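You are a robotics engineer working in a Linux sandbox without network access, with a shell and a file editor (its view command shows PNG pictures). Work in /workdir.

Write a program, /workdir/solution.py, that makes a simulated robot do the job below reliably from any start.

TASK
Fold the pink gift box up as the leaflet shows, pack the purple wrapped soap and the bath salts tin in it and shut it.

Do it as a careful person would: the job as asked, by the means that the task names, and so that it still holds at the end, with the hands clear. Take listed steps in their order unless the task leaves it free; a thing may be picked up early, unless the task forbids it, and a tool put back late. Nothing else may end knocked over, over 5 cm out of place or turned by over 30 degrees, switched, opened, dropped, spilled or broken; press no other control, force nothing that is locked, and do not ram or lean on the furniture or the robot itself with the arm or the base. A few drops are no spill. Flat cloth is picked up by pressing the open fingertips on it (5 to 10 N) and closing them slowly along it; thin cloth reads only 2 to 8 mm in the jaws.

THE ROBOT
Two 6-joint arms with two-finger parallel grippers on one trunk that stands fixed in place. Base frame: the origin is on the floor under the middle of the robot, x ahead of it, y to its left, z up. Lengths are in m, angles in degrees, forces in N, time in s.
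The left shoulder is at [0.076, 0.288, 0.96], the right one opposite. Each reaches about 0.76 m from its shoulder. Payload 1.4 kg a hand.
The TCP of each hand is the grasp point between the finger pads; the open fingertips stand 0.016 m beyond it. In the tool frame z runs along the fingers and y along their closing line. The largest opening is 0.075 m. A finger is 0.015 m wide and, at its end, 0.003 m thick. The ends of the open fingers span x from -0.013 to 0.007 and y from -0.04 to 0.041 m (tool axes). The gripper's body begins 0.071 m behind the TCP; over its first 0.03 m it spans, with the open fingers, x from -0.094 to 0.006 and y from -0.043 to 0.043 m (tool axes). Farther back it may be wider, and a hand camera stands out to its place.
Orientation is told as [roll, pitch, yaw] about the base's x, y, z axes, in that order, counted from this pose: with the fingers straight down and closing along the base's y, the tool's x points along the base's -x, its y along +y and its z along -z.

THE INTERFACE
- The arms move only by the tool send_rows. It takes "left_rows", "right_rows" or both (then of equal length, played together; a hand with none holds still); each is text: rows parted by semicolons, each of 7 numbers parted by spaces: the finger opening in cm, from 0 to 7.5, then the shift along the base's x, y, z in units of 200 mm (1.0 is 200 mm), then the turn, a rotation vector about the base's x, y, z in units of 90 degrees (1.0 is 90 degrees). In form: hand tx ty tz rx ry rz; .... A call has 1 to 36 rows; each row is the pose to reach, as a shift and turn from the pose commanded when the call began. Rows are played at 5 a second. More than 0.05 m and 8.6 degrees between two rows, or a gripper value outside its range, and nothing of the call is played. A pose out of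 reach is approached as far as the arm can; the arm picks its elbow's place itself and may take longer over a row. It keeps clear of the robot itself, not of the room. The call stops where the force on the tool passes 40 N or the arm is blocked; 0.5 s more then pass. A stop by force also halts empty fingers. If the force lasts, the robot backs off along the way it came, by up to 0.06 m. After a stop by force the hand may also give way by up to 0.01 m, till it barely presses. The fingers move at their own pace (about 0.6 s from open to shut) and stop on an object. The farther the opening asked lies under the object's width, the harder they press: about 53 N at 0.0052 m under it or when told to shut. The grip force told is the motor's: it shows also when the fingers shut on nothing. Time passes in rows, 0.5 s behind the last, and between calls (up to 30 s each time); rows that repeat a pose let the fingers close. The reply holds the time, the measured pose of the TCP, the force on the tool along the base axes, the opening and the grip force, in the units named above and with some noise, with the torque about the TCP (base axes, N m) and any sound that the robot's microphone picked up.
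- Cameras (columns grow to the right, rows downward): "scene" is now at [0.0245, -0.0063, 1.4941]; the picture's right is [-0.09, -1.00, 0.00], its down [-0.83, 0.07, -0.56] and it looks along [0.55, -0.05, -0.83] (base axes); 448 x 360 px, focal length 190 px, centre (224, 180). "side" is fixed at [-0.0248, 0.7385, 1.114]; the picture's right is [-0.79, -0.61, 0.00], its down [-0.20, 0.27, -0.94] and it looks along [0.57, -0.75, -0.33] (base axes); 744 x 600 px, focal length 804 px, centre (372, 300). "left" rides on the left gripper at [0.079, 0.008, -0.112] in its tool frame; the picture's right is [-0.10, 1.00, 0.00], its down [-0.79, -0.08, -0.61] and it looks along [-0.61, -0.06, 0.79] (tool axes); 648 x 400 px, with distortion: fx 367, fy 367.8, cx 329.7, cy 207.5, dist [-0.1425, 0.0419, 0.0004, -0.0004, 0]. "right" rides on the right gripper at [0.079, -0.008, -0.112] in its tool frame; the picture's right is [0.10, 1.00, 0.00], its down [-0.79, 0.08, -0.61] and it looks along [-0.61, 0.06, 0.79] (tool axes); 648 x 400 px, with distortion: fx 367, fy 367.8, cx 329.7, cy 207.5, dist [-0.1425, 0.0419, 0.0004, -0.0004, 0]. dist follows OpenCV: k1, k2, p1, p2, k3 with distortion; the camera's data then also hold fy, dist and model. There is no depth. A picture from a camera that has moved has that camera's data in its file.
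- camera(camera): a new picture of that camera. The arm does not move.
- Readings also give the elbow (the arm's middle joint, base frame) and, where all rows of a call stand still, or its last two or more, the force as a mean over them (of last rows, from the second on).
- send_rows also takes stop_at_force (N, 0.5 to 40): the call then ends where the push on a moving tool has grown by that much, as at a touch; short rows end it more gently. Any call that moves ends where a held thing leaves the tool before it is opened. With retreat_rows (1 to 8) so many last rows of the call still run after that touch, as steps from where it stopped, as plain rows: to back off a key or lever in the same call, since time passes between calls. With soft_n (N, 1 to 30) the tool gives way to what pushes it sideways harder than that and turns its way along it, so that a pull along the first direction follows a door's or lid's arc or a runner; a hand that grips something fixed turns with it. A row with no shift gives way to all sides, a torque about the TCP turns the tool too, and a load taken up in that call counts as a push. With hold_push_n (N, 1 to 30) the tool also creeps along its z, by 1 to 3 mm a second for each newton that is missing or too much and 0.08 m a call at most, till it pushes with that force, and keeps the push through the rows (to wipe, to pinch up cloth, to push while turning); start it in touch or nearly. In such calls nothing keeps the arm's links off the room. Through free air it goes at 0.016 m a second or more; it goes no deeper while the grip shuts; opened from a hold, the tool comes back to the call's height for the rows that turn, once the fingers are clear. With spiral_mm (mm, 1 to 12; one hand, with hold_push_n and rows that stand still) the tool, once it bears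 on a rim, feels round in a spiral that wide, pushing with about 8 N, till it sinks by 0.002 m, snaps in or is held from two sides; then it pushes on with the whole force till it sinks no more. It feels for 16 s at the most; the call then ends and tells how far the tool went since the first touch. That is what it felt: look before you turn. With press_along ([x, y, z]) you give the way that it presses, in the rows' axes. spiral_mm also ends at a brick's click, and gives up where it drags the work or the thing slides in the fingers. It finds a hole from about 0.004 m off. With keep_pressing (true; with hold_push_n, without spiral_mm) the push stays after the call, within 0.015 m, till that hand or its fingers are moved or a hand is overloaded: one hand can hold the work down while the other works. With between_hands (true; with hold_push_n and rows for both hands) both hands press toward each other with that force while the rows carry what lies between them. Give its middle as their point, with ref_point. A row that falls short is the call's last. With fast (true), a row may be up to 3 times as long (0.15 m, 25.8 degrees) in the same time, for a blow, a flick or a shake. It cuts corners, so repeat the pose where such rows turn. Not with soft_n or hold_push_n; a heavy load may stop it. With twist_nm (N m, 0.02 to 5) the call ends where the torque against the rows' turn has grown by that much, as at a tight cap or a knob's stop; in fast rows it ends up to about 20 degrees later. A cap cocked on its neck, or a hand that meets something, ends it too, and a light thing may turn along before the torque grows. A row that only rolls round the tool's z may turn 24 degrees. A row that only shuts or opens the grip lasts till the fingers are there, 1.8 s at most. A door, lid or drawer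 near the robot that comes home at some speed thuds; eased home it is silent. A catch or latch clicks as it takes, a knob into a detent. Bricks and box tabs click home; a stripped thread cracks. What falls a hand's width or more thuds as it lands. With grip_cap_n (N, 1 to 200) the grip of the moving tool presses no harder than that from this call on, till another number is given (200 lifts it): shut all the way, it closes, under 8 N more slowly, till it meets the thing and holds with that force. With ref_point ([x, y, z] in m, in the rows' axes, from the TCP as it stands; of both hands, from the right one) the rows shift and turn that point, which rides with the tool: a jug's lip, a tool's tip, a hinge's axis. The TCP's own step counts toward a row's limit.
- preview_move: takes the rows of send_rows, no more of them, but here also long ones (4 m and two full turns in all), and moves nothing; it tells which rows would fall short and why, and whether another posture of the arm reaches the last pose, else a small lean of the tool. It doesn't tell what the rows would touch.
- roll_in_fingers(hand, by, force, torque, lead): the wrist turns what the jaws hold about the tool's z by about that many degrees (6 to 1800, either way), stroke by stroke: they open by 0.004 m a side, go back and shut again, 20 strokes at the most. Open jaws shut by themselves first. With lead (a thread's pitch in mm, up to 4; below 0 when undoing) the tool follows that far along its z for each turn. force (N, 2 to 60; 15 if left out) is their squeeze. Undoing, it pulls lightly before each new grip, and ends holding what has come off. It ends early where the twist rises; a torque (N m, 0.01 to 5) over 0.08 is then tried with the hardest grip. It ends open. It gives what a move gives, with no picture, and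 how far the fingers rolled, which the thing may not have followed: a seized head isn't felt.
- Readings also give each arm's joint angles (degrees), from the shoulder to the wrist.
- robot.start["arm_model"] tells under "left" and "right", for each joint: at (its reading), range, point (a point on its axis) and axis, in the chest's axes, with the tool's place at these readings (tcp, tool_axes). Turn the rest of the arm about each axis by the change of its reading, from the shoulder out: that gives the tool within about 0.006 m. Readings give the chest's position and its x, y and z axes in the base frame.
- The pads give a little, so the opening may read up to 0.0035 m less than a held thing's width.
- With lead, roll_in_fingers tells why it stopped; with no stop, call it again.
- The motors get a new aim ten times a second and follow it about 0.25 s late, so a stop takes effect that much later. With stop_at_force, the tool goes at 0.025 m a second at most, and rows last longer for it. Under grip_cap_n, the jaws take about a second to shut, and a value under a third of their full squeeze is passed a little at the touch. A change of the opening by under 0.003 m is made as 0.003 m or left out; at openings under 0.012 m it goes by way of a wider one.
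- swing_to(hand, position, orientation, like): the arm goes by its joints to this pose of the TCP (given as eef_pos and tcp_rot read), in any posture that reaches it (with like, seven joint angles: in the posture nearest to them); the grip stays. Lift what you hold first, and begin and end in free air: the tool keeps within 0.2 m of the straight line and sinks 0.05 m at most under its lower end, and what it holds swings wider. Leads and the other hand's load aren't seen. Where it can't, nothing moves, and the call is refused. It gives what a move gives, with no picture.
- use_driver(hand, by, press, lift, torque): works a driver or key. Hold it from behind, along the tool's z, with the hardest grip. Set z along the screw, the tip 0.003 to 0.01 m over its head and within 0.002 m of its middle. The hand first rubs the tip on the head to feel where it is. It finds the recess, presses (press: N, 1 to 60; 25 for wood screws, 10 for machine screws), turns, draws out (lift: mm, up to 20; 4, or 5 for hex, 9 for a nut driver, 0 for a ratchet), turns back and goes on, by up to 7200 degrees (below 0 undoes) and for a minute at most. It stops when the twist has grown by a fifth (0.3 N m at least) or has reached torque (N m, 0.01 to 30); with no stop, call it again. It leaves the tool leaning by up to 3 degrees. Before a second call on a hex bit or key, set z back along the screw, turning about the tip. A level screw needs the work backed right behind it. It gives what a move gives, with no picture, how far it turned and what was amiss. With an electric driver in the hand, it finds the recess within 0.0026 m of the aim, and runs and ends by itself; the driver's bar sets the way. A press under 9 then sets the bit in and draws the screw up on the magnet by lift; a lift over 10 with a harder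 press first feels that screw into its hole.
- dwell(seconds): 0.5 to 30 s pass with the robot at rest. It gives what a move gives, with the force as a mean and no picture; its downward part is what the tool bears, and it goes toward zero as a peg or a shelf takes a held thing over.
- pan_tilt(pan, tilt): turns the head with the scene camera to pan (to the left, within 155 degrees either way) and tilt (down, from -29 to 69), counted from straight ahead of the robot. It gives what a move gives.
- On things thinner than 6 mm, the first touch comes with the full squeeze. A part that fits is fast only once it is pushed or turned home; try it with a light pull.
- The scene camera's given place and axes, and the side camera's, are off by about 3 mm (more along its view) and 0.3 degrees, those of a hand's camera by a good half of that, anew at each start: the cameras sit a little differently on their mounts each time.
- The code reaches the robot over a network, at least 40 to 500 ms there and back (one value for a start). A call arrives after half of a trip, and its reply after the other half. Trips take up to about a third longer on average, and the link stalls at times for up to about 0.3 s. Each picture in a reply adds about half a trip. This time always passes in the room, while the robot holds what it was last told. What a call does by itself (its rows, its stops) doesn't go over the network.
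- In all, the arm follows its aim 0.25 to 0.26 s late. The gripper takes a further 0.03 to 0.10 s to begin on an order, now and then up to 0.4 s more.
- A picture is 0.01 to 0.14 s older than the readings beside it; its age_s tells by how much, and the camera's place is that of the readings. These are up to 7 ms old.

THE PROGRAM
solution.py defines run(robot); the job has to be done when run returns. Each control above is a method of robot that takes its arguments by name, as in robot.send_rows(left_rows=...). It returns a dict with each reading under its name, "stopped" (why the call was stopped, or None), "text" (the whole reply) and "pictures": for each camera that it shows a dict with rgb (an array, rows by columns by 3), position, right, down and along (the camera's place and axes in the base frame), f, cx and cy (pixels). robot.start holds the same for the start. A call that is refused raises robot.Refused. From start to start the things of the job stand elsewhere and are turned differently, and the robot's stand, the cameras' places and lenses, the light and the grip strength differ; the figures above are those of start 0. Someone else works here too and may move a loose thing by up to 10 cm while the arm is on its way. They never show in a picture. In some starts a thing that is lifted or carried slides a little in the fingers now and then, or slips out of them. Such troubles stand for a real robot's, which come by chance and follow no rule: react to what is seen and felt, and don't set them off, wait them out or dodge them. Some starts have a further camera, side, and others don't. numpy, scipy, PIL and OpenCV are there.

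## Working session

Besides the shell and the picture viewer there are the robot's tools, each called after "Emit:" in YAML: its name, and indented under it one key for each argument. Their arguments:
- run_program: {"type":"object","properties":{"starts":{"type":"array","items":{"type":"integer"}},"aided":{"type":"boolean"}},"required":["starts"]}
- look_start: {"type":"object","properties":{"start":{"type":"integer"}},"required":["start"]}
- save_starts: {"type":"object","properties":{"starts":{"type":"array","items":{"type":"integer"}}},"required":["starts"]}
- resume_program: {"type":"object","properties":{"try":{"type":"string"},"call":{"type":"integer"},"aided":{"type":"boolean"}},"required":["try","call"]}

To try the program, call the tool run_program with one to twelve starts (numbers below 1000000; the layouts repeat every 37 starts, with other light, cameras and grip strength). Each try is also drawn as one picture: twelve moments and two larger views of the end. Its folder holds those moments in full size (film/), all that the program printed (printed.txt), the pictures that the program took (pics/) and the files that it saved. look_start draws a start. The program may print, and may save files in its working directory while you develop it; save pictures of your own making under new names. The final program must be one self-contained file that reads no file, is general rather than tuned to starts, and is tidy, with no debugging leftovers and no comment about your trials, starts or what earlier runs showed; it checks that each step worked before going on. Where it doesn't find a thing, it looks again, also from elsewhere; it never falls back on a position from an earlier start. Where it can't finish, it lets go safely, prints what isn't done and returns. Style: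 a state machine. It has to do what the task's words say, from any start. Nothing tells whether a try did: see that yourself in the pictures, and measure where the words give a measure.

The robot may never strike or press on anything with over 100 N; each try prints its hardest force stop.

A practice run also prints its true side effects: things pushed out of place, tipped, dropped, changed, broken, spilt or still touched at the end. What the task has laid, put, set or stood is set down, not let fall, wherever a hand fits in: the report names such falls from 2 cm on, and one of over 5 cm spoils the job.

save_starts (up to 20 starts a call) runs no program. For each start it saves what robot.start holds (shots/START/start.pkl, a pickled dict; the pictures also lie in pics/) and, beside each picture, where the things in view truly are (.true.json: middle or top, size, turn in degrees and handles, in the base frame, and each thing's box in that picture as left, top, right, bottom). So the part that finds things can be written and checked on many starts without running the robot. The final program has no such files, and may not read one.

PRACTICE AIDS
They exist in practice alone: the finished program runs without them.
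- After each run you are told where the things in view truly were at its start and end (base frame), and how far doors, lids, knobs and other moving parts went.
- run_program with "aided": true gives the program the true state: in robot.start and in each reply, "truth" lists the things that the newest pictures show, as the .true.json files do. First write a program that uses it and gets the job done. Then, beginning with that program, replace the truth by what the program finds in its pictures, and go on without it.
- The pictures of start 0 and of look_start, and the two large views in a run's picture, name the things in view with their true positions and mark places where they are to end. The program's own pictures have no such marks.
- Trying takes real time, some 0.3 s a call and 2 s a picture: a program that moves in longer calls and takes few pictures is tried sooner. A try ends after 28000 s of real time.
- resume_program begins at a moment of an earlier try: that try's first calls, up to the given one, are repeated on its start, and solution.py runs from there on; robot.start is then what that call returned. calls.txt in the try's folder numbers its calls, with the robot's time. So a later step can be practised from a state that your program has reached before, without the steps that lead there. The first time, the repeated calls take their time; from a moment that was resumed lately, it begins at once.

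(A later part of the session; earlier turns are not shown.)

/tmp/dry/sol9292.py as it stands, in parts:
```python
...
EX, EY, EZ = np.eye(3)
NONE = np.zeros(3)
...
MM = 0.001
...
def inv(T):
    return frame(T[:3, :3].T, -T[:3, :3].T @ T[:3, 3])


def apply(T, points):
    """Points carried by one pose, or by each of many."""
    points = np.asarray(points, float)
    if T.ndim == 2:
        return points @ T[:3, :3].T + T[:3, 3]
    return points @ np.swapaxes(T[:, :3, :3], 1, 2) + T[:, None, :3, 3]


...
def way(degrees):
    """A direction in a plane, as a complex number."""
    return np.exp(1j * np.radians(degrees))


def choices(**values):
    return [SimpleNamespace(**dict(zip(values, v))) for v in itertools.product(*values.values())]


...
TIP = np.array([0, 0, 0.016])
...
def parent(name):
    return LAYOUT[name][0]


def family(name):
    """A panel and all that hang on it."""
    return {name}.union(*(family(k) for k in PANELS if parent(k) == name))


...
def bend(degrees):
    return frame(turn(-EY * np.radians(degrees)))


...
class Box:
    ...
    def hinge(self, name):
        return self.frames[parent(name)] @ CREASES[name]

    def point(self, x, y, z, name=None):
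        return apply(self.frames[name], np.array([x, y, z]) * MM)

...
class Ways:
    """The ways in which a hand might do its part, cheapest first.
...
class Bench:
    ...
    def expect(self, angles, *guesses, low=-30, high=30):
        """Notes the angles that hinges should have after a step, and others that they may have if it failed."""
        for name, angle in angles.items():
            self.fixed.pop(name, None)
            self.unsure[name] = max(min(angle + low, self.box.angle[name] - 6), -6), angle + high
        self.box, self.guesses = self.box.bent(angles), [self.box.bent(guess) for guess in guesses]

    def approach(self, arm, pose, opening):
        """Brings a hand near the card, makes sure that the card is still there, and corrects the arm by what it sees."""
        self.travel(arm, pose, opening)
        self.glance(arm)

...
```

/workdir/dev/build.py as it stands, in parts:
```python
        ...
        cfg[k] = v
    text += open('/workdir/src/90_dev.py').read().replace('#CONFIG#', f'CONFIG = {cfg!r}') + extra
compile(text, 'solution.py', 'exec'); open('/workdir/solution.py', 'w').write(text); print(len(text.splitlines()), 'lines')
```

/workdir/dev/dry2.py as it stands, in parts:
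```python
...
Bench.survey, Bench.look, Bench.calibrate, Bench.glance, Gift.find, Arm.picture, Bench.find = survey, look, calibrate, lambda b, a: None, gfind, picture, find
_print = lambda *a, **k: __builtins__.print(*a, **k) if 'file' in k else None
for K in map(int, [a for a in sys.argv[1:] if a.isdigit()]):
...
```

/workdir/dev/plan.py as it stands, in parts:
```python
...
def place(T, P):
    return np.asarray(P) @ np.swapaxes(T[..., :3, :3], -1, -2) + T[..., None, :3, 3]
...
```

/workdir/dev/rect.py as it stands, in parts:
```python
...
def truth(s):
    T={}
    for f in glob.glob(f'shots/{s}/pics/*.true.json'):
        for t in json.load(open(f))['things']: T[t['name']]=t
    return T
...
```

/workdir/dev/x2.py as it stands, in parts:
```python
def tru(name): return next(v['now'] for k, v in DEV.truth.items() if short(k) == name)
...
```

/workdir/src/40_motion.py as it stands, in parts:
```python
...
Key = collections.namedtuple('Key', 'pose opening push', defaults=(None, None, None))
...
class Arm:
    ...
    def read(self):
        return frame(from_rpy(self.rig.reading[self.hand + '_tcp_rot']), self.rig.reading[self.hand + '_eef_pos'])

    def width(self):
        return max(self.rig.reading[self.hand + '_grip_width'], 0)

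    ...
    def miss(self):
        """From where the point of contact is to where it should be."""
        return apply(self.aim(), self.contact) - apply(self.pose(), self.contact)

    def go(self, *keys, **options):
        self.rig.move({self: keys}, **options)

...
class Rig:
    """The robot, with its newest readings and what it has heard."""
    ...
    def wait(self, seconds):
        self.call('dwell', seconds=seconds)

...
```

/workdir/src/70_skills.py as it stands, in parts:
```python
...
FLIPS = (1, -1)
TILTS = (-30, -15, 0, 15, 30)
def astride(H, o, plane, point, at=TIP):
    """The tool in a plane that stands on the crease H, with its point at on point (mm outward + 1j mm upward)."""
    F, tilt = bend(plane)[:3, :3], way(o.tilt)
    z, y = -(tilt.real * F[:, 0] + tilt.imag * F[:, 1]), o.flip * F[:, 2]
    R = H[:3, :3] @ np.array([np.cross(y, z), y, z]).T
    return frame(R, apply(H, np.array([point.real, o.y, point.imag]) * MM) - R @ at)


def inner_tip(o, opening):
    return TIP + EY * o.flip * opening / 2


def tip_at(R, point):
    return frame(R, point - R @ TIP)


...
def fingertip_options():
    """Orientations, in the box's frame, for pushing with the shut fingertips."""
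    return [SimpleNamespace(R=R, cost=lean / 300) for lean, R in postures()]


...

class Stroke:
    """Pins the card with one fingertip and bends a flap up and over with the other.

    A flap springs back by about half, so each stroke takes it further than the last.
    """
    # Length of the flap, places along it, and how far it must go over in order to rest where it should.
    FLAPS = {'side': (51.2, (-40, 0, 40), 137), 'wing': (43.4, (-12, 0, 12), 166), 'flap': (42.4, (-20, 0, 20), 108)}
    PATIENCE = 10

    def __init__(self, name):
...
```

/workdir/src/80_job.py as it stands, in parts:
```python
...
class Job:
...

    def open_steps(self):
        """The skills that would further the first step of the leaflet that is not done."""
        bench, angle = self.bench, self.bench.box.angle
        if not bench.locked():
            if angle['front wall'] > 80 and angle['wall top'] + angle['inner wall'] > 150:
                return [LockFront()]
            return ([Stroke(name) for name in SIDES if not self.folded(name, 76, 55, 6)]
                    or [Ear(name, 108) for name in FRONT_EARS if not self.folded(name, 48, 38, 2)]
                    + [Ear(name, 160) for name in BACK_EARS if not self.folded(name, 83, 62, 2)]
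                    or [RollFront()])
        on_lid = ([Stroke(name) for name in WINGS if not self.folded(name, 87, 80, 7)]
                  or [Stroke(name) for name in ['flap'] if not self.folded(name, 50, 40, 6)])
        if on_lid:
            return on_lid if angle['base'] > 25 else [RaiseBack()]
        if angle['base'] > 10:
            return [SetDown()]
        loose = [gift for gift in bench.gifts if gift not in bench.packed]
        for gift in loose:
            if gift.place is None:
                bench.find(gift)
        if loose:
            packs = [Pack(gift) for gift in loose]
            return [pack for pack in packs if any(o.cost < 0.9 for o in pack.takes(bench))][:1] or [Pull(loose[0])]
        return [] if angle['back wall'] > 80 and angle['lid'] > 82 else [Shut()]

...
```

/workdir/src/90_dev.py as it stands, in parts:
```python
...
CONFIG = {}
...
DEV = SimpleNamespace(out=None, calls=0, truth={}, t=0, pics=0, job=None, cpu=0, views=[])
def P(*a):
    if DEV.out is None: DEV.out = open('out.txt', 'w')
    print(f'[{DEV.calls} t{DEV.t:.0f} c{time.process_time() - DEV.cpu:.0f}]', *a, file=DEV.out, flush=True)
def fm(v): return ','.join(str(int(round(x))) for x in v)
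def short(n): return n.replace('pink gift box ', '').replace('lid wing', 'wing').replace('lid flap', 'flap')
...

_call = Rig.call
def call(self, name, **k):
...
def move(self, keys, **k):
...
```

```bash
cd /workdir; cut -c1-210 runs/$(ls runs | tail -1)/out.txt
```

```text
[28 t0 c0] == WORK fold the left side left flip=1 tilt=0 y=0 most=42 cost=0.05
[30 t78 c0]   glance n 57/94 share 0.61 score 4837 missed [] view [-0.5 -0.4  0.  -0.1  0.2  0. ] box 0,0
[32 t81 c0]    down             a= -0.0 lean  -4.9 w 74.5 g 0.1 bite 6.4 pin [-17.6   0.7   1.9] card 0,0,0 F -6,1,9 cmd -16,6,-31
[33 t83 c0]    near             a= -0.0 lean  -3.5 w 65.5 g 0.0 bite 4.0 pin [-10.3   0.5   0.1] card 0,0,0 F 4,0,6 cmd -17,5,-21
[34 t84 c0]    pin              a=  0.0 lean  -1.9 w 65.5 g 0.1 bite 2.2 pin [-11.3   0.8  -2.2] card 0,0,0 F 4,0,16 cmd -40,12,-50
[35 t85 c0]    squeeze 67.6     a=  0.0 lean  -1.9 w 62.2 g 0.0 bite 2.0 pin [-11.1   1.1  -2.1] card 0,0,0 F 4,-1,16 cmd -38,12,-50
[36 t86 c0]    5 1.2 67.5       a=  4.6 lean   1.8 w 60.2 g 5.9 bite 2.2 pin [-10.3   1.2  -2.1] card 0,0,0 F 4,-1,16 cmd -28,12,-47
[37 t87 c0]    10 4.8 67.3      a=  8.7 lean   5.6 w 56.5 g 6.0 bite 2.2 pin [-7.8  1.3 -1.6] card -1,0,0 F 4,0,15 cmd -38,11,-46
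[38 t88 c0]    14 8.4 67.0      a= 12.3 lean   8.7 w 56.3 g 5.7 bite 2.4 pin [-8.4 -0.1 -1.6] card -1,0,0 F 3,0,16 cmd -46,11,-46
[39 t89 c0]    19 12.1 66.6     a=  0.0 lean  12.6 w 52.0 g 0.1 bite -11.4 pin [-6.5  0.6 -1.4] card -3,0,0 F 3,0,15 cmd -54,10,-46
[40 t94 c0]    free             a=  0.0 lean  11.8 w 74.0 g 0.0 bite -15.1 pin [-17.3  -0.5  70.5] card -5,0,0 F 1,0,-2 cmd 4,0,9
[41 t94 c0] TRUE 421,262,721 yaw -176.0 tilt 0 
[41 t94 c1] == WORK fold the left side left flip=1 tilt=0 y=0 most=42 cost=0.05
[43 t97 c1]   glance n 58/94 share 0.62 score 4876 missed [] view [-0.6 -0.2  0.2 -0.1  0.2  0. ] box 0,0
[47 t102 c1]    down             a=  0.0 lean  -4.1 w 74.0 g 0.1 bite 5.2 pin [-15.    0.6   1.3] card 0,0,0 F -4,0,8 cmd -18,5,-30
[48 t103 c1]    near             a=  0.0 lean  -3.0 w 66.0 g 0.0 bite 3.4 pin [-8.6  0.6 -0.4] card 0,0,0 F 3,0,7 cmd -19,4,-20
[49 t105 c1]    pin              a=  0.0 lean  -1.3 w 65.8 g 0.0 bite 1.4 pin [-9.4  1.1 -1.7] card 0,0,0 F 5,0,16 cmd -42,10,-49
[50 t106 c1]    squeeze 67.6     a=  0.0 lean  -1.5 w 62.5 g 0.0 bite 1.6 pin [-9.   1.2 -2. ] card 1,0,0 F 4,-1,16 cmd -41,10,-49
[51 t107 c1]    5 1.2 67.5       a=  0.0 lean   2.3 w 59.5 g 0.1 bite -2.4 pin [-8.2  0.1 -1.7] card 1,0,0 F 4,0,16 cmd -30,12,-46
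[52 t108 c1]    9 4.8 67.3       a=  0.0 lean   5.5 w 56.5 g 0.1 bite -5.5 pin [-8.1 -0.3 -1.7] card 1,0,0 F 3,1,17 cmd -37,12,-45
[53 t109 c1]    14 8.4 67.0      a=  0.0 lean   8.9 w 53.0 g 0.0 bite -8.2 pin [-8.1 -0.6 -1.3] card 1,0,0 F 4,0,14 cmd -44,12,-44
[54 t110 c1]    19 12.1 66.7     a=  0.0 lean  12.1 w 49.8 g 0.1 bite -10.5 pin [-8.2 -0.3 -1.3] card 2,0,0 F 2,1,14 cmd -52,11,-44
[55 t115 c1]    free             a=  0.0 lean  11.9 w 73.0 g 0.0 bite -15.0 pin [-16.9  -1.3  71. ] card 1,0,1 F -1,0,-2 cmd 4,1,9
[56 t115 c1] TRUE 422,262,722 yaw -176.0 tilt 0 
[56 t115 c1] == WORK fold the left side left flip=1 tilt=0 y=0 most=42 cost=0.05
[58 t118 c1]   glance n 57/93 share 0.61 score 4886 missed [] view [-0.6 -0.9  0.  -0.2  0.2 -0. ] box 0,1
[60 t121 c1]    down             a=  0.0 lean  -4.8 w 72.7 g 0.1 bite 6.1 pin [-18.2   1.2   1.6] card 0,0,0 F -4,0,8 cmd -15,6,-30
[61 t123 c1]    near             a=  0.0 lean  -3.8 w 65.8 g 0.1 bite 4.4 pin [-12.9   1.7   0.6] card 0,0,0 F 3,0,7 cmd -15,5,-21
[62 t124 c1]    pin              a=  0.0 lean  -2.4 w 65.8 g 0.0 bite 2.8 pin [-13.8   1.8  -2.1] card 0,0,-1 F 5,0,16 cmd -38,12,-49
[63 t125 c1]    squeeze 67.6     a=  0.0 lean  -2.5 w 63.5 g 5.3 bite 2.8 pin [-13.4   1.5  -2.4] card 1,0,-1 F 4,-1,16 cmd -37,12,-49
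[64 t126 c1]    5 1.2 67.5       a=  5.5 lean   1.9 w 60.7 g 6.8 bite 2.9 pin [-10.6   1.   -2.1] card 0,0,-1 F 3,-1,17 cmd -29,13,-46
[65 t127 c1]    9 4.8 67.3       a=  9.9 lean   5.4 w 60.5 g 5.8 bite 3.1 pin [-10.7   0.2  -1.8] card 0,0,-1 F 3,0,15 cmd -37,12,-45
[66 t128 c1]    14 8.4 67.0      a=  0.3 lean   8.9 w 55.5 g 0.2 bite -8.3 pin [-8.2  0.7 -1.9] card -2,0,-1 F 2,0,16 cmd -46,10,-44
[67 t129 c1]    19 12.1 66.6     a=  0.3 lean  12.4 w 52.0 g 0.1 bite -10.9 pin [-8.4  0.9 -1.7] card -2,0,-1 F 2,1,14 cmd -52,10,-44
[68 t134 c1]    free             a=  0.3 lean  11.7 w 73.2 g 0.1 bite -14.6 pin [-17.9  -0.5  71.2] card -2,0,0 F -1,0,-2 cmd 5,0,8
[69 t134 c1] TRUE 420,262,722 yaw -175.0 tilt 0 
[69 t134 c1] STOP
[69 t134 c1] END 420,262,722 yaw -175.0 tilt 0  {'fold the left side': 3} setbacks 0
```

```bash
cd /workdir; python3 - <<'EOF'
p='src/70_skills.py'; s=open(p).read()
s=s.replace('''class Stroke:
''','''class Lift:
    """One hand pins the card. The other bears on a flap's edge with a finger pad, lifts it and pushes it upright."""
    PATIENCE = 6

    def __init__(self, name):
        self.name, self.label = name, f'lift the {name}'
        self.length, self.places, _ = Stroke.FLAPS[name.split()[-1]]

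    def bearing(self, box, o, angle, off=0):
        """The outer fingertip at the flap's edge, or lower on its back once that is steep; off (mm) stands it away."""
        edge = (self.length - 1.5j) * way(angle)
        tip = edge - 1j * way(-7) * min(np.interp(angle, (0, 40, 60), (0, 0, 18)) + self.length * way(box.angle[self.name]).imag, max(18, 0))
        opening = np.interp(angle, (50, 80), (50, 20)) * MM
        pose = astride(box.hinge(self.name), o, 83, tip + off, inner_tip(o, -opening))
        return Key(pose, opening)

    def pinning(self, box, o, height=0):
        return tip_at(box.place[:3, :3] @ o.R, apply(box.hinge(self.name), np.array([-o.behind, o.y, 1.5 + height]) * MM))

    def plans(self, bench):
        box = bench.box
        start = box.angle[self.name]

        def lift(o):
            o.cost, o.support = abs(o.tilt) / 100 + abs(o.y) / 500, apply(box.hinge(self.name), np.array([self.length + 10, o.y, 0]) * MM)
            return [self.bearing(box, o, angle, off).pose for angle, off in ((start, 10 + 40j), (start, 10), (50, 0), (95, 0))]

        def pin(o):
            o.support = apply(self.pinning(box, o), TIP)
            return [self.pinning(box, o, 60), self.pinning(box, o)]

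        worker = Ways(choices(flip=FLIPS, tilt=TILTS, y=self.places), lift, [box] * 4, 0.035, skip=family(self.name) | {parent(self.name)})
        pins = [SimpleNamespace(R=o.R, cost=2 * o.cost + behind / 1000, behind=behind, y=0) for o in fingertip_options()[::2] for behind in (60, 80)]
        return [[worker, Ways(pins, pin, [box] * 2, 0.0, touch=(parent(self.name),))]]

    def do(self, bench, o, holder):
        arm, other = o.arm, holder.arm
        bench.approach(other, self.pinning(bench.box, holder, 60), 0.0)
        other.go(self.pinning(bench.box, holder, 8), step=0.02)
        other.go(self.pinning(bench.box, holder), Key(push=-20 * EZ), step=0.004)
        start = bench.box.angle[self.name]
        bench.approach(arm, *self.bearing(bench.box, o, start, 10 + 40j)[:2])
        box = bench.box
        start, (out, _, up) = box.angle[self.name], box.hinge(self.name)[:3, :3].T
        bench.expect({self.name: 48}, high=20)
        arm.contact = inner_tip(o, -0.05)
        arm.go(self.bearing(box, o, start, 10 + 6j), step=0.015)
        arm.go(self.bearing(box, o, start, 10), Key(push=-4 * up), self.bearing(box, o, start), step=0.004)
        NOTE('near', self, bench, o)

        def keys(angle):
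            push = way(angle) * (np.interp(angle, (35, 65), (-CONFIG.get('N', 9), 0)) + 0.05j * (angle - start))
            push = push.real * out + push.imag * up
            return {arm: [self.bearing(box, o, angle)._replace(push=push)], other: [Key(push=-20 * EZ - 0.5 * out * (push @ out))]}

        bench.rig.move({arm: [Key(push=-CONFIG.get('N', 9) * out - 4 * up)], other: keys(start)[other]}, hold=1)
        NOTE('bear', self, bench, o)
        for angle in np.linspace(start, 95, 12)[1:]:
            bench.rig.move(keys(angle), step=0.004)
            NOTE(f'{angle:.0f}', self, bench, o)
        bench.rig.wait(10)
        bench.rig.move({arm: [self.bearing(box, o, 55)._replace(push=NONE)], other: [Key(push=-20 * EZ)]}, step=0.01)
        arm.go(self.bearing(box, o, 45, 12), self.bearing(box, o, 45, 12 + 45j), step=0.012)
        other.go(Key(push=NONE), self.pinning(box, holder, 60), step=0.02)


class Stroke:
''',1)
open(p,'w').write(s)
p='src/80_job.py'; s=open(p).read()
s=s.replace("[Stroke(name) for name in","[self.bend(name) for name in")
s=s.replace('''    def open_steps(self):''','''    def bend(self, name):
        return Lift(name) if self.bench.box.angle[name] < 36 else Stroke(name)

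    def open_steps(self):''')
open(p,'w').write(s)
p='src/90_dev.py'; s=open(p).read()
s=s.replace('''_call = Rig.call''','''def tru(name): return next((v['now'] for k, v in DEV.truth.items() if short(k) == name), 0)
def NOTE(s, skill, bench, o):
    if not DEV.truth: return
    arm = o.arm; H = bench.box.hinge(skill.name); z = -(H[:3, :3].T @ arm.pose()[:3, 2]); a = tru(skill.name); R = H[:3, :3].T
    tip = apply(inv(H) @ arm.pose(), arm.contact) * 1000; other = bench.other(arm)
    P(f'   {s:6} a={a:5.1f} lean {np.degrees(np.arctan2(-z[0], z[2])):5.1f} w {arm.width() * 1000:.0f} tip {tip.round(1)} bite {skill.length * way(a).imag - tip[2]:.1f} miss {fm(R @ arm.miss() * 1000)}',
      'card', fm(R @ (DEV.truth['pink gift box']['centre'] - bench.box.point(0, 0, 0, 'base')) * 1000), DEV.truth['pink gift box']['tilt'], 'F', fm(R @ bench.rig.reading[arm.hand + '_force']), 'G', fm(R @ bench.rig.reading[other.hand + '_force']), 'miss', fm(R @ other.miss() * 1000))
_call = Rig.call''')
open(p,'w').write(s)
EOF
sed -i 's/^_print = lambda/NOTE = lambda *a: None\n_print = lambda/' dev/dry2.py
export OMP_NUM_THREADS=1 OPENBLAS_NUM_THREADS=1; (timeout 560 python3 dev/dry2.py 0 2 4 6 8 20 > /tmp/dry/a.txt 2>&1 &  timeout 560 python3 dev/dry2.py 1 3 5 7 9 33 > /tmp/dry/b.txt 2>&1; wait); cat /tmp/dry/a.txt /tmp/dry/b.txt | cut -c1-260; grep -v SEEN /tmp/dry/2/out.txt | cut -c1-200
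```

```text
0 edge 0.31 yaw -14 [449 t1420 c77 carries 7 works 22 ['The box is folded, packed and shut.'] 
2 edge 0.26 yaw -176 [463 t1454 c84 carries 8 works 22 ['The box is folded, packed and shut.'] 
4 edge 0.36 yaw 147 [448 t1433 c116 carries 7 works 22 ['The box is folded, packed and shut.'] 
6 edge 0.21 yaw -150 [482 t1532 c94 carries 10 works 22 ['The box is folded, packed and shut.'] 
8 edge 0.21 yaw 175 [456 t1443 c49 carries 7 works 22 ['The box is folded, packed and shut.'] 
20 edge 0.41 yaw 143 [445 t1362 c69 carries 11 works 20 ['Setback: no way to draw the purple wrapped soap nearer', 'Setback: no way to draw the purple wrapped soap nearer', 'Setback: no way to draw the purple wrapped soap nearer', 'Not done: draw the purple wr
1 edge 0.26 yaw 168 [459 t1462 c68 carries 8 works 22 ['The box is folded, packed and shut.'] 
3 edge 0.25 yaw -148 [452 t1442 c57 carries 7 works 22 ['The box is folded, packed and shut.'] 
5 edge 0.32 yaw 163 [463 t1481 c195 carries 8 works 22 ['The box is folded, packed and shut.'] 
7 edge 0.35 yaw 33 [480 t1516 c110 carries 9 works 22 ['The box is folded, packed and shut.'] 
9 edge 0.26 yaw 172 [448 t1457 c110 carries 7 works 22 ['The box is folded, packed and shut.'] 
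[3 t10 c1] == WORK lift the left side left flip=1 tilt=0 y=0 cost=0.03 | right cost=0.41 behind=80 y=0
[4 t14 c1] == WORK lift the left side left flip=1 tilt=0 y=0 cost=0.03 | right cost=0.41 behind=80 y=0
[28 t74 c2] == WORK fold the left side left flip=1 tilt=0 y=0 most=35 cost=0.00
[40 t126 c2] == WORK lift the right side left flip=-1 tilt=0 y=-40 cost=0.12 | right cost=0.47 behind=60 y=0
[65 t187 c2] == WORK fold the right side left flip=-1 tilt=0 y=0 most=35 cost=0.03
[76 t234 c4] == CARRY for fold the left front ear left side=right side flip=-1 tilt=0.00 y=0.00 cost=0.00 -> 366,62,721 yaw 109.0 rs=
[84 t253 c4] == WORK fold the left front ear right flip=1 tilt=-105.00 y=-3.00 cost=0.20 | left side=right side flip=-1 tilt=0.00 y=0.00 cost=0.00
[100 t306 c4] == WORK fold the right front ear left flip=-1 tilt=95.00 y=3.00 cost=0.10 | right side=left side flip=1 tilt=-0.00 y=25.00 cost=0.01
[117 t362 c6] == CARRY for fold the left back ear left side=right side flip=-1 tilt=0.00 y=0.00 cost=0.00 -> 426,262,721 yaw 79.0 rs=
[126 t389 c6] == WORK fold the left back ear right flip=-1 tilt=105.00 y=3.00 cost=0.32 | left side=right side flip=-1 tilt=0.00 y=0.00 cost=0.00
[143 t449 c7] == CARRY for fold the right back ear left side=right side flip=-1 tilt=0.00 y=0.00 cost=0.00 -> 396,262,721 yaw 49.0 rs=
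[153 t475 c7] == WORK fold the right back ear left flip=-1 tilt=-85.00 y=-3.00 cost=0.03 | right side=left side flip=1 tilt=-0.00 y=25.00 cost=0.02
[171 t538 c10] == CARRY for roll the front wall in left side=right side flip=-1 tilt=0.00 y=0.00 cost=0.00 -> 366,262,721 yaw 19.0 rs=
[181 t565 c10] == WORK roll the front wall in right flip=1 tilt=-30 y=-15 cost=0.42 | left side=right side flip=1 tilt=0.00 y=20.00 cost=0.02
[203 t617 c10] == WORK click the front wall home left flip=1 tilt=0 y=0 cost=0.03
[225 t669 c17] == CARRY for fold the back wall up left side=right side flip=-1 tilt=0.00 y=0.00 cost=0.00 -> 433,102,721 yaw 34.0 fw=
[233 t687 c19] == WORK fold the back wall up right cost=0.23 | left cost=0.04
[247 t754 c19] == WORK lift the right wing left flip=1 tilt=15 y=12 cost=0.21 | right cost=0.43 behind=80 y=0
[271 t813 c20] == WORK fold the right wing left flip=-1 tilt=0 y=0 most=28 cost=0.27
[284 t869 c48] == CARRY for lift the left wing left side=right side flip=-1 tilt=0.00 y=0.00 cost=0.00 -> 458,317,776 yaw 169.0 ba
[293 t896 c48] == WORK lift the left wing left flip=1 tilt=0 y=12 cost=0.13 | right cost=0.35 behind=80 y=0
[320 t973 c49] == WORK fold the left wing left flip=-1 tilt=0 y=0 most=42 cost=0.10
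[332 t1025 c77] == CARRY for lift the flap left side=left side flip=1 tilt=-0.00 y=-0.00 cost=0.00 -> 431,7,776 yaw 4.0 base=5
[341 t1056 c78] == WORK lift the flap left flip=-1 tilt=0 y=0 cost=0.00 | right cost=0.35 behind=80 y=0
[366 t1121 c78] == WORK fold the flap left flip=-1 tilt=0 y=0 most=35 cost=0.00
[377 t1165 c78] == WORK stand the box on its base left side=left side flip=1 tilt=15.00 y=-0.00 cost=0.15
[386 t1190 c78] FOUND purple wrapped soap 491,-143,743 -78  | true []
[388 t1196 c79] FOUND bath salts tin 406,-155,744 -82  | true []
[388 t1196 c81] == CARRY for pack the purple wrapped soap left side=left side flip=1 tilt=-0.00 y=-0.00 cost=0.00 -> 433,102,721 yaw 34.0 fw=
[396 t1215 c82] == WORK pack the purple wrapped soap right roll=0 lean=0 cant=-6 cost=0.98 hand=right half=-1 end=-90
[412 t1266 c82] FOUND purple wrapped soap 405,89,744 -56 packed | true []
[412 t1266 c83] == WORK pack the bath salts tin left roll=20 lean=-25 cant=0 cost=0.18 hand=left half=1.00 end=0
[428 t1316 c83] FOUND bath salts tin 460,126,745 34 packed | true []
[428 t1316 c83] == WORK shut the lid right cost=0.19 | left flip=-1 tilt=-15 y=0 cost=0.14
[457 t1408 c84] == finish
[463 t1454 c84] PRINT The box is folded, packed and shut.
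[463 t1454 c84] END  {'lift the left side': 1, 'fold the left side': 1, 'lift the right side': 1, 'fold the right side': 1, 'fold the left front ear': 1, 'fold the right front ear': 1, 'fold the left 
```

```bash
cd /workdir; wc -l src/*.py; ls runs | tail -5; cat src/40_motion.py
```

```text
   133 src/10_geometry.py
   120 src/15_arm.py
   152 src/20_card.py
   191 src/30_vision.py
    89 src/35_room.py
   214 src/40_motion.py
   215 src/50_planner.py
   264 src/60_bench.py
   485 src/70_skills.py
   185 src/75_pack.py
   152 src/80_job.py
   136 src/90_dev.py
  2336 total
066_start0
067_start2
068_start2
069_start2
070_start2
# ---------------------------------------------------------------- moving the arms

# The joints trail their command by friction (radians), and give way to a load (N m per radian).
LAG = np.radians([0.25, 0.8, 0.5, 0.5, 0.45, 0.38])
STIFFNESS = np.array([80, 80, 80, 10, 10, 10.0])
MOST_LEAD = 0.08
HOME = {hand: frame(DOWN, (0.30, y, 0.95)) for hand, y in zip(HANDS, (0.42, -0.42))}

# A point of a move: the tool's pose, the opening (m) and the force (N) to push with. None keeps what was.
Key = collections.namedtuple('Key', 'pose opening push', defaults=(None, None, None))


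def camera_pose(picture):
    return frame(square([picture['right'], picture['down'], picture['along']]), picture['position'])


def backed(pose, distance):
    return pose @ shift(-EZ * distance)


def raised(pose, height):
    return shift(EZ * height) @ pose


def tip_gap(A, B):
    return gap(A @ shift(TIP), B @ shift(TIP))


def steps_in(change, step, turn_step):
    return max(np.linalg.norm(change[:3]) / step, np.degrees(np.linalg.norm(change[3:])) / turn_step)


def between(a, b, t):
    """The key that lies at t on the fingertips' straight way from a to b."""
    d = tip_gap(b.pose, a.pose) * t
    return Key(shift(d[:3]) @ about(apply(a.pose, TIP), d[3:]) @ a.pose, b.opening, a.push + (b.push - a.push) * t)


class Arm:
    """One arm: its calibration, and what it has been told."""

    def __init__(self, rig, hand):
        start = rig.reading
        self.rig, self.hand = rig, hand
        self.nominal = self.chain = Chain(start['arm_model'][hand], np.array(start['chest position']))
        self.calibrated = None
        self.mount = self.lens = inv(self.read()) @ camera_pose(start['pictures'][hand])
        self.sight = View(start['pictures'][hand], self.mount)
        self.hide(self.sight, 0.04, np.eye(4))
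        # In the tool frame: the point that pushes, and the corners of what the hand carries.
        self.contact, self.load = TIP, None
        self.stop()

    def stop(self):
        """Takes the place where the arm is for the one that it was sent to."""
        self.commanded, self.goal, self.opening = self.read(), self.joints(), min(self.width(), 0.075)
        self.push, self.lag, self.adrift = NONE, np.zeros(6), True

    def read(self):
        return frame(from_rpy(self.rig.reading[self.hand + '_tcp_rot']), self.rig.reading[self.hand + '_eef_pos'])

    def width(self):
        return max(self.rig.reading[self.hand + '_grip_width'], 0)

    def joints(self):
        return self.nominal.solve([self.read()])[0][0]

    def pose(self):
        return self.chain.poses(self.joints())[0]

    def aim(self):
        return self.chain.poses(self.goal)[0]

    def miss(self):
        """From where the point of contact is to where it should be."""
        return apply(self.aim(), self.contact) - apply(self.pose(), self.contact)

    def go(self, *keys, **options):
        self.rig.move({self: keys}, **options)

    def swing(self, pose):
        """Goes to a pose in free air, after which the robot's command is known exactly."""
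        joints = self.chain.solve([pose])[0][0]
        target = self.nominal.poses(joints)[0]
        self.rig.call('swing_to', hand=self.hand, position=target[:3, 3].tolist(),
                      orientation=to_rpy(target[:3, :3]).tolist(), like=np.insert(np.degrees(joints), 2, 0).tolist())
        self.commanded, self.goal, self.lag, self.adrift = target, joints, np.zeros(6), False

    def settle(self, tries=2, within=0.0008):
        """Leans each joint against its friction till the tool is at its aim."""
        for _ in range(tries):
            if np.linalg.norm(self.miss()) < within:
                break
            joints = self.joints()
            error, lead = self.goal - joints, self.nominal.solve([self.commanded])[0][0] - joints
            size = np.where(error * lead > 0, np.clip(np.abs(lead), 0.6 * LAG, 2 * LAG), 0.8 * LAG)
            self.lag = np.where(np.abs(error) > np.radians(0.04), np.sign(error) * size, 0.5 * lead)
            self.go(Key())

    def lead(self, joints, key):
        """By how much the joints must be sent on to push as a key says, or as hard as the robot lets them."""
        J = self.chain.jacobian(joints)
        lead = J.T @ np.r_[key.push, np.cross(key.pose[:3, :3] @ self.contact, key.push)] / STIFFNESS
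        return lead * min(1, MOST_LEAD / np.linalg.norm(J[:3] @ lead))

    def commands(self, keys):
        """What to tell the robot so that the tool passes these keys and pushes as they say."""
        path, short = self.chain.solve([key.pose for key in keys])
        beyond = np.abs(np.clip(path, self.chain.low, self.chain.high) - path)
        if short.max() > 0.015 or beyond.max() > 0.2 or np.abs(np.diff(np.r_[[self.goal], path], axis=0)).max() > 0.7:
            raise Setback(f'the {self.hand} arm cannot follow')
        leads = []
        for joints, key in zip(path, keys):
            change = joints - self.goal
            self.lag = np.where(np.abs(change) > 1e-4, np.clip(self.lag + 3 * change, -LAG, LAG), self.lag)
            self.goal, self.opening, self.push = joints, key.opening, key.push
            leads.append(self.lag + (self.lead(joints, key) if key.push.any() else 0))
        poses = self.nominal.poses(np.clip(path + leads, self.chain.low + 0.03, self.chain.high - 0.03))
        return [Key(pose, key.opening, NONE) for pose, key in zip(poses, keys)]

    def hide(self, view, opening, tool):
        for part in hand_parts(round(opening, 3))[:3]:
            view.hide(apply(tool, part))

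    def hide_whole(self, view):
        joints = self.joints()
        for part in hand_parts(round(self.width(), 3)):
            view.hide(apply(self.pose(), part), 8)
        places = [apply(T[0], p) for T, p in zip(self.chain.links(joints), self.chain.point)]
        ball = np.r_[np.eye(3), -np.eye(3)] * 0.05
        for a, b in zip(places[1:], places[2:]):
            view.hide(np.r_[a + ball, b + ball], 2)

    def picture(self):
        picture = self.rig.call('camera', camera=self.hand)['pictures'][self.hand]
        joints = self.nominal.solve([camera_pose(picture) @ inv(self.mount)])[0][0]
        tool = self.chain.poses(joints)[0]
        view = View(picture, tool @ self.lens)
        view.joints = joints
        self.hide(view, self.width(), tool)
        self.rig.arms[OTHER[self.hand]].hide_whole(view)
        return view


class Rig:
    """The robot, with its newest readings and what it has heard."""

    def __init__(self, robot):
        self.robot, self.reading, self.heard = robot, robot.start, ''
        self.arms = {hand: Arm(self, hand) for hand in HANDS}

    def call(self, name, **arguments):
        try:
            reply = getattr(self.robot, name)(**arguments)
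        except self.robot.Refused as refusal:
            raise Setback(f'{name} was refused: {refusal}') from None
        if 'left_eef_pos' in reply:
            self.reading = reply
        self.heard += ' '.join(re.findall('heard:.*', reply['text']))
        return reply

    def wait(self, seconds):
        self.call('dwell', seconds=seconds)

    def picture(self):
        picture = self.call('camera', camera='scene')['pictures']['scene']
        view = View(picture, camera_pose(picture))
        for arm in self.arms.values():
            arm.hide_whole(view)
        return view

    def move(self, keys, step=0.03, turn_step=6.0, hold=0, carrying=False, **options):
        """Takes one or both arms through their keys, in rows of at most step (m) and turn_step (degrees)."""
        now = {arm: Key(arm.aim(), arm.opening, arm.push) for arm in keys}
        paths = {arm: [] for arm in keys}
        for stage in zip(*keys.values()):
            stage = [key if isinstance(key, Key) else Key(key) for key in stage]
            then = {arm: Key(*(old if new is None else new for old, new in zip(now[arm], key)))
                    for arm, key in zip(keys, stage)}
            count = int(max(max(steps_in(tip_gap(then[arm].pose, now[arm].pose), step, turn_step),
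                                np.linalg.norm(then[arm].push - now[arm].push) / 3) for arm in keys)) + 1
            for arm in keys:
                paths[arm] += [between(now[arm], then[arm], (i + 1) / count) for i in range(count)]
            now = then
        try:
            self.play({arm: arm.commands(path + path[-1:] * hold) for arm, path in paths.items()}, carrying, options)
        except Setback:
            for arm in keys:
                arm.stop()
            raise

    def play(self, commands, carrying, options):
        queue = collections.deque(zip(*commands.values()))
        while queue:
            rows, last = [], [Key(arm.commanded, None, NONE) for arm in commands]
            while queue and len(rows) < 36:
                if max(steps_in(gap(b.pose, a.pose), 0.049, 8.5) for a, b in zip(last, queue[0])) > 1:
                    queue.appendleft([between(a, b, 0.5) for a, b in zip(last, queue[0])])
                else:
                    last = queue.popleft()
                    rows.append(last)
            text = {}
            for arm, column in zip(commands, zip(*rows)):
                numbers = [(key.opening * 100, *gap(key.pose, arm.commanded) / np.repeat([0.2, np.pi / 2], 3)) for key in column]
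                text[arm.hand + '_rows'] = '; '.join(' '.join(f'{x:.5f}' for x in row) for row in numbers)
            reply = self.call('send_rows', **text, **options)
            stopped = reply['stopped']
            for arm, key in zip(commands, last):
                arm.commanded = arm.read() if stopped else key.pose
                arm.adrift |= bool(stopped) or 'out of reach' in reply['text']
            if stopped and (carrying or 'left the tool' not in stopped):
                raise Setback(stopped.split(';')[0])
            if stopped:
                queue.extendleft(rows[max(int(re.search(r'row (\d+)', stopped)[1]) - 1, 0):][::-1])
```

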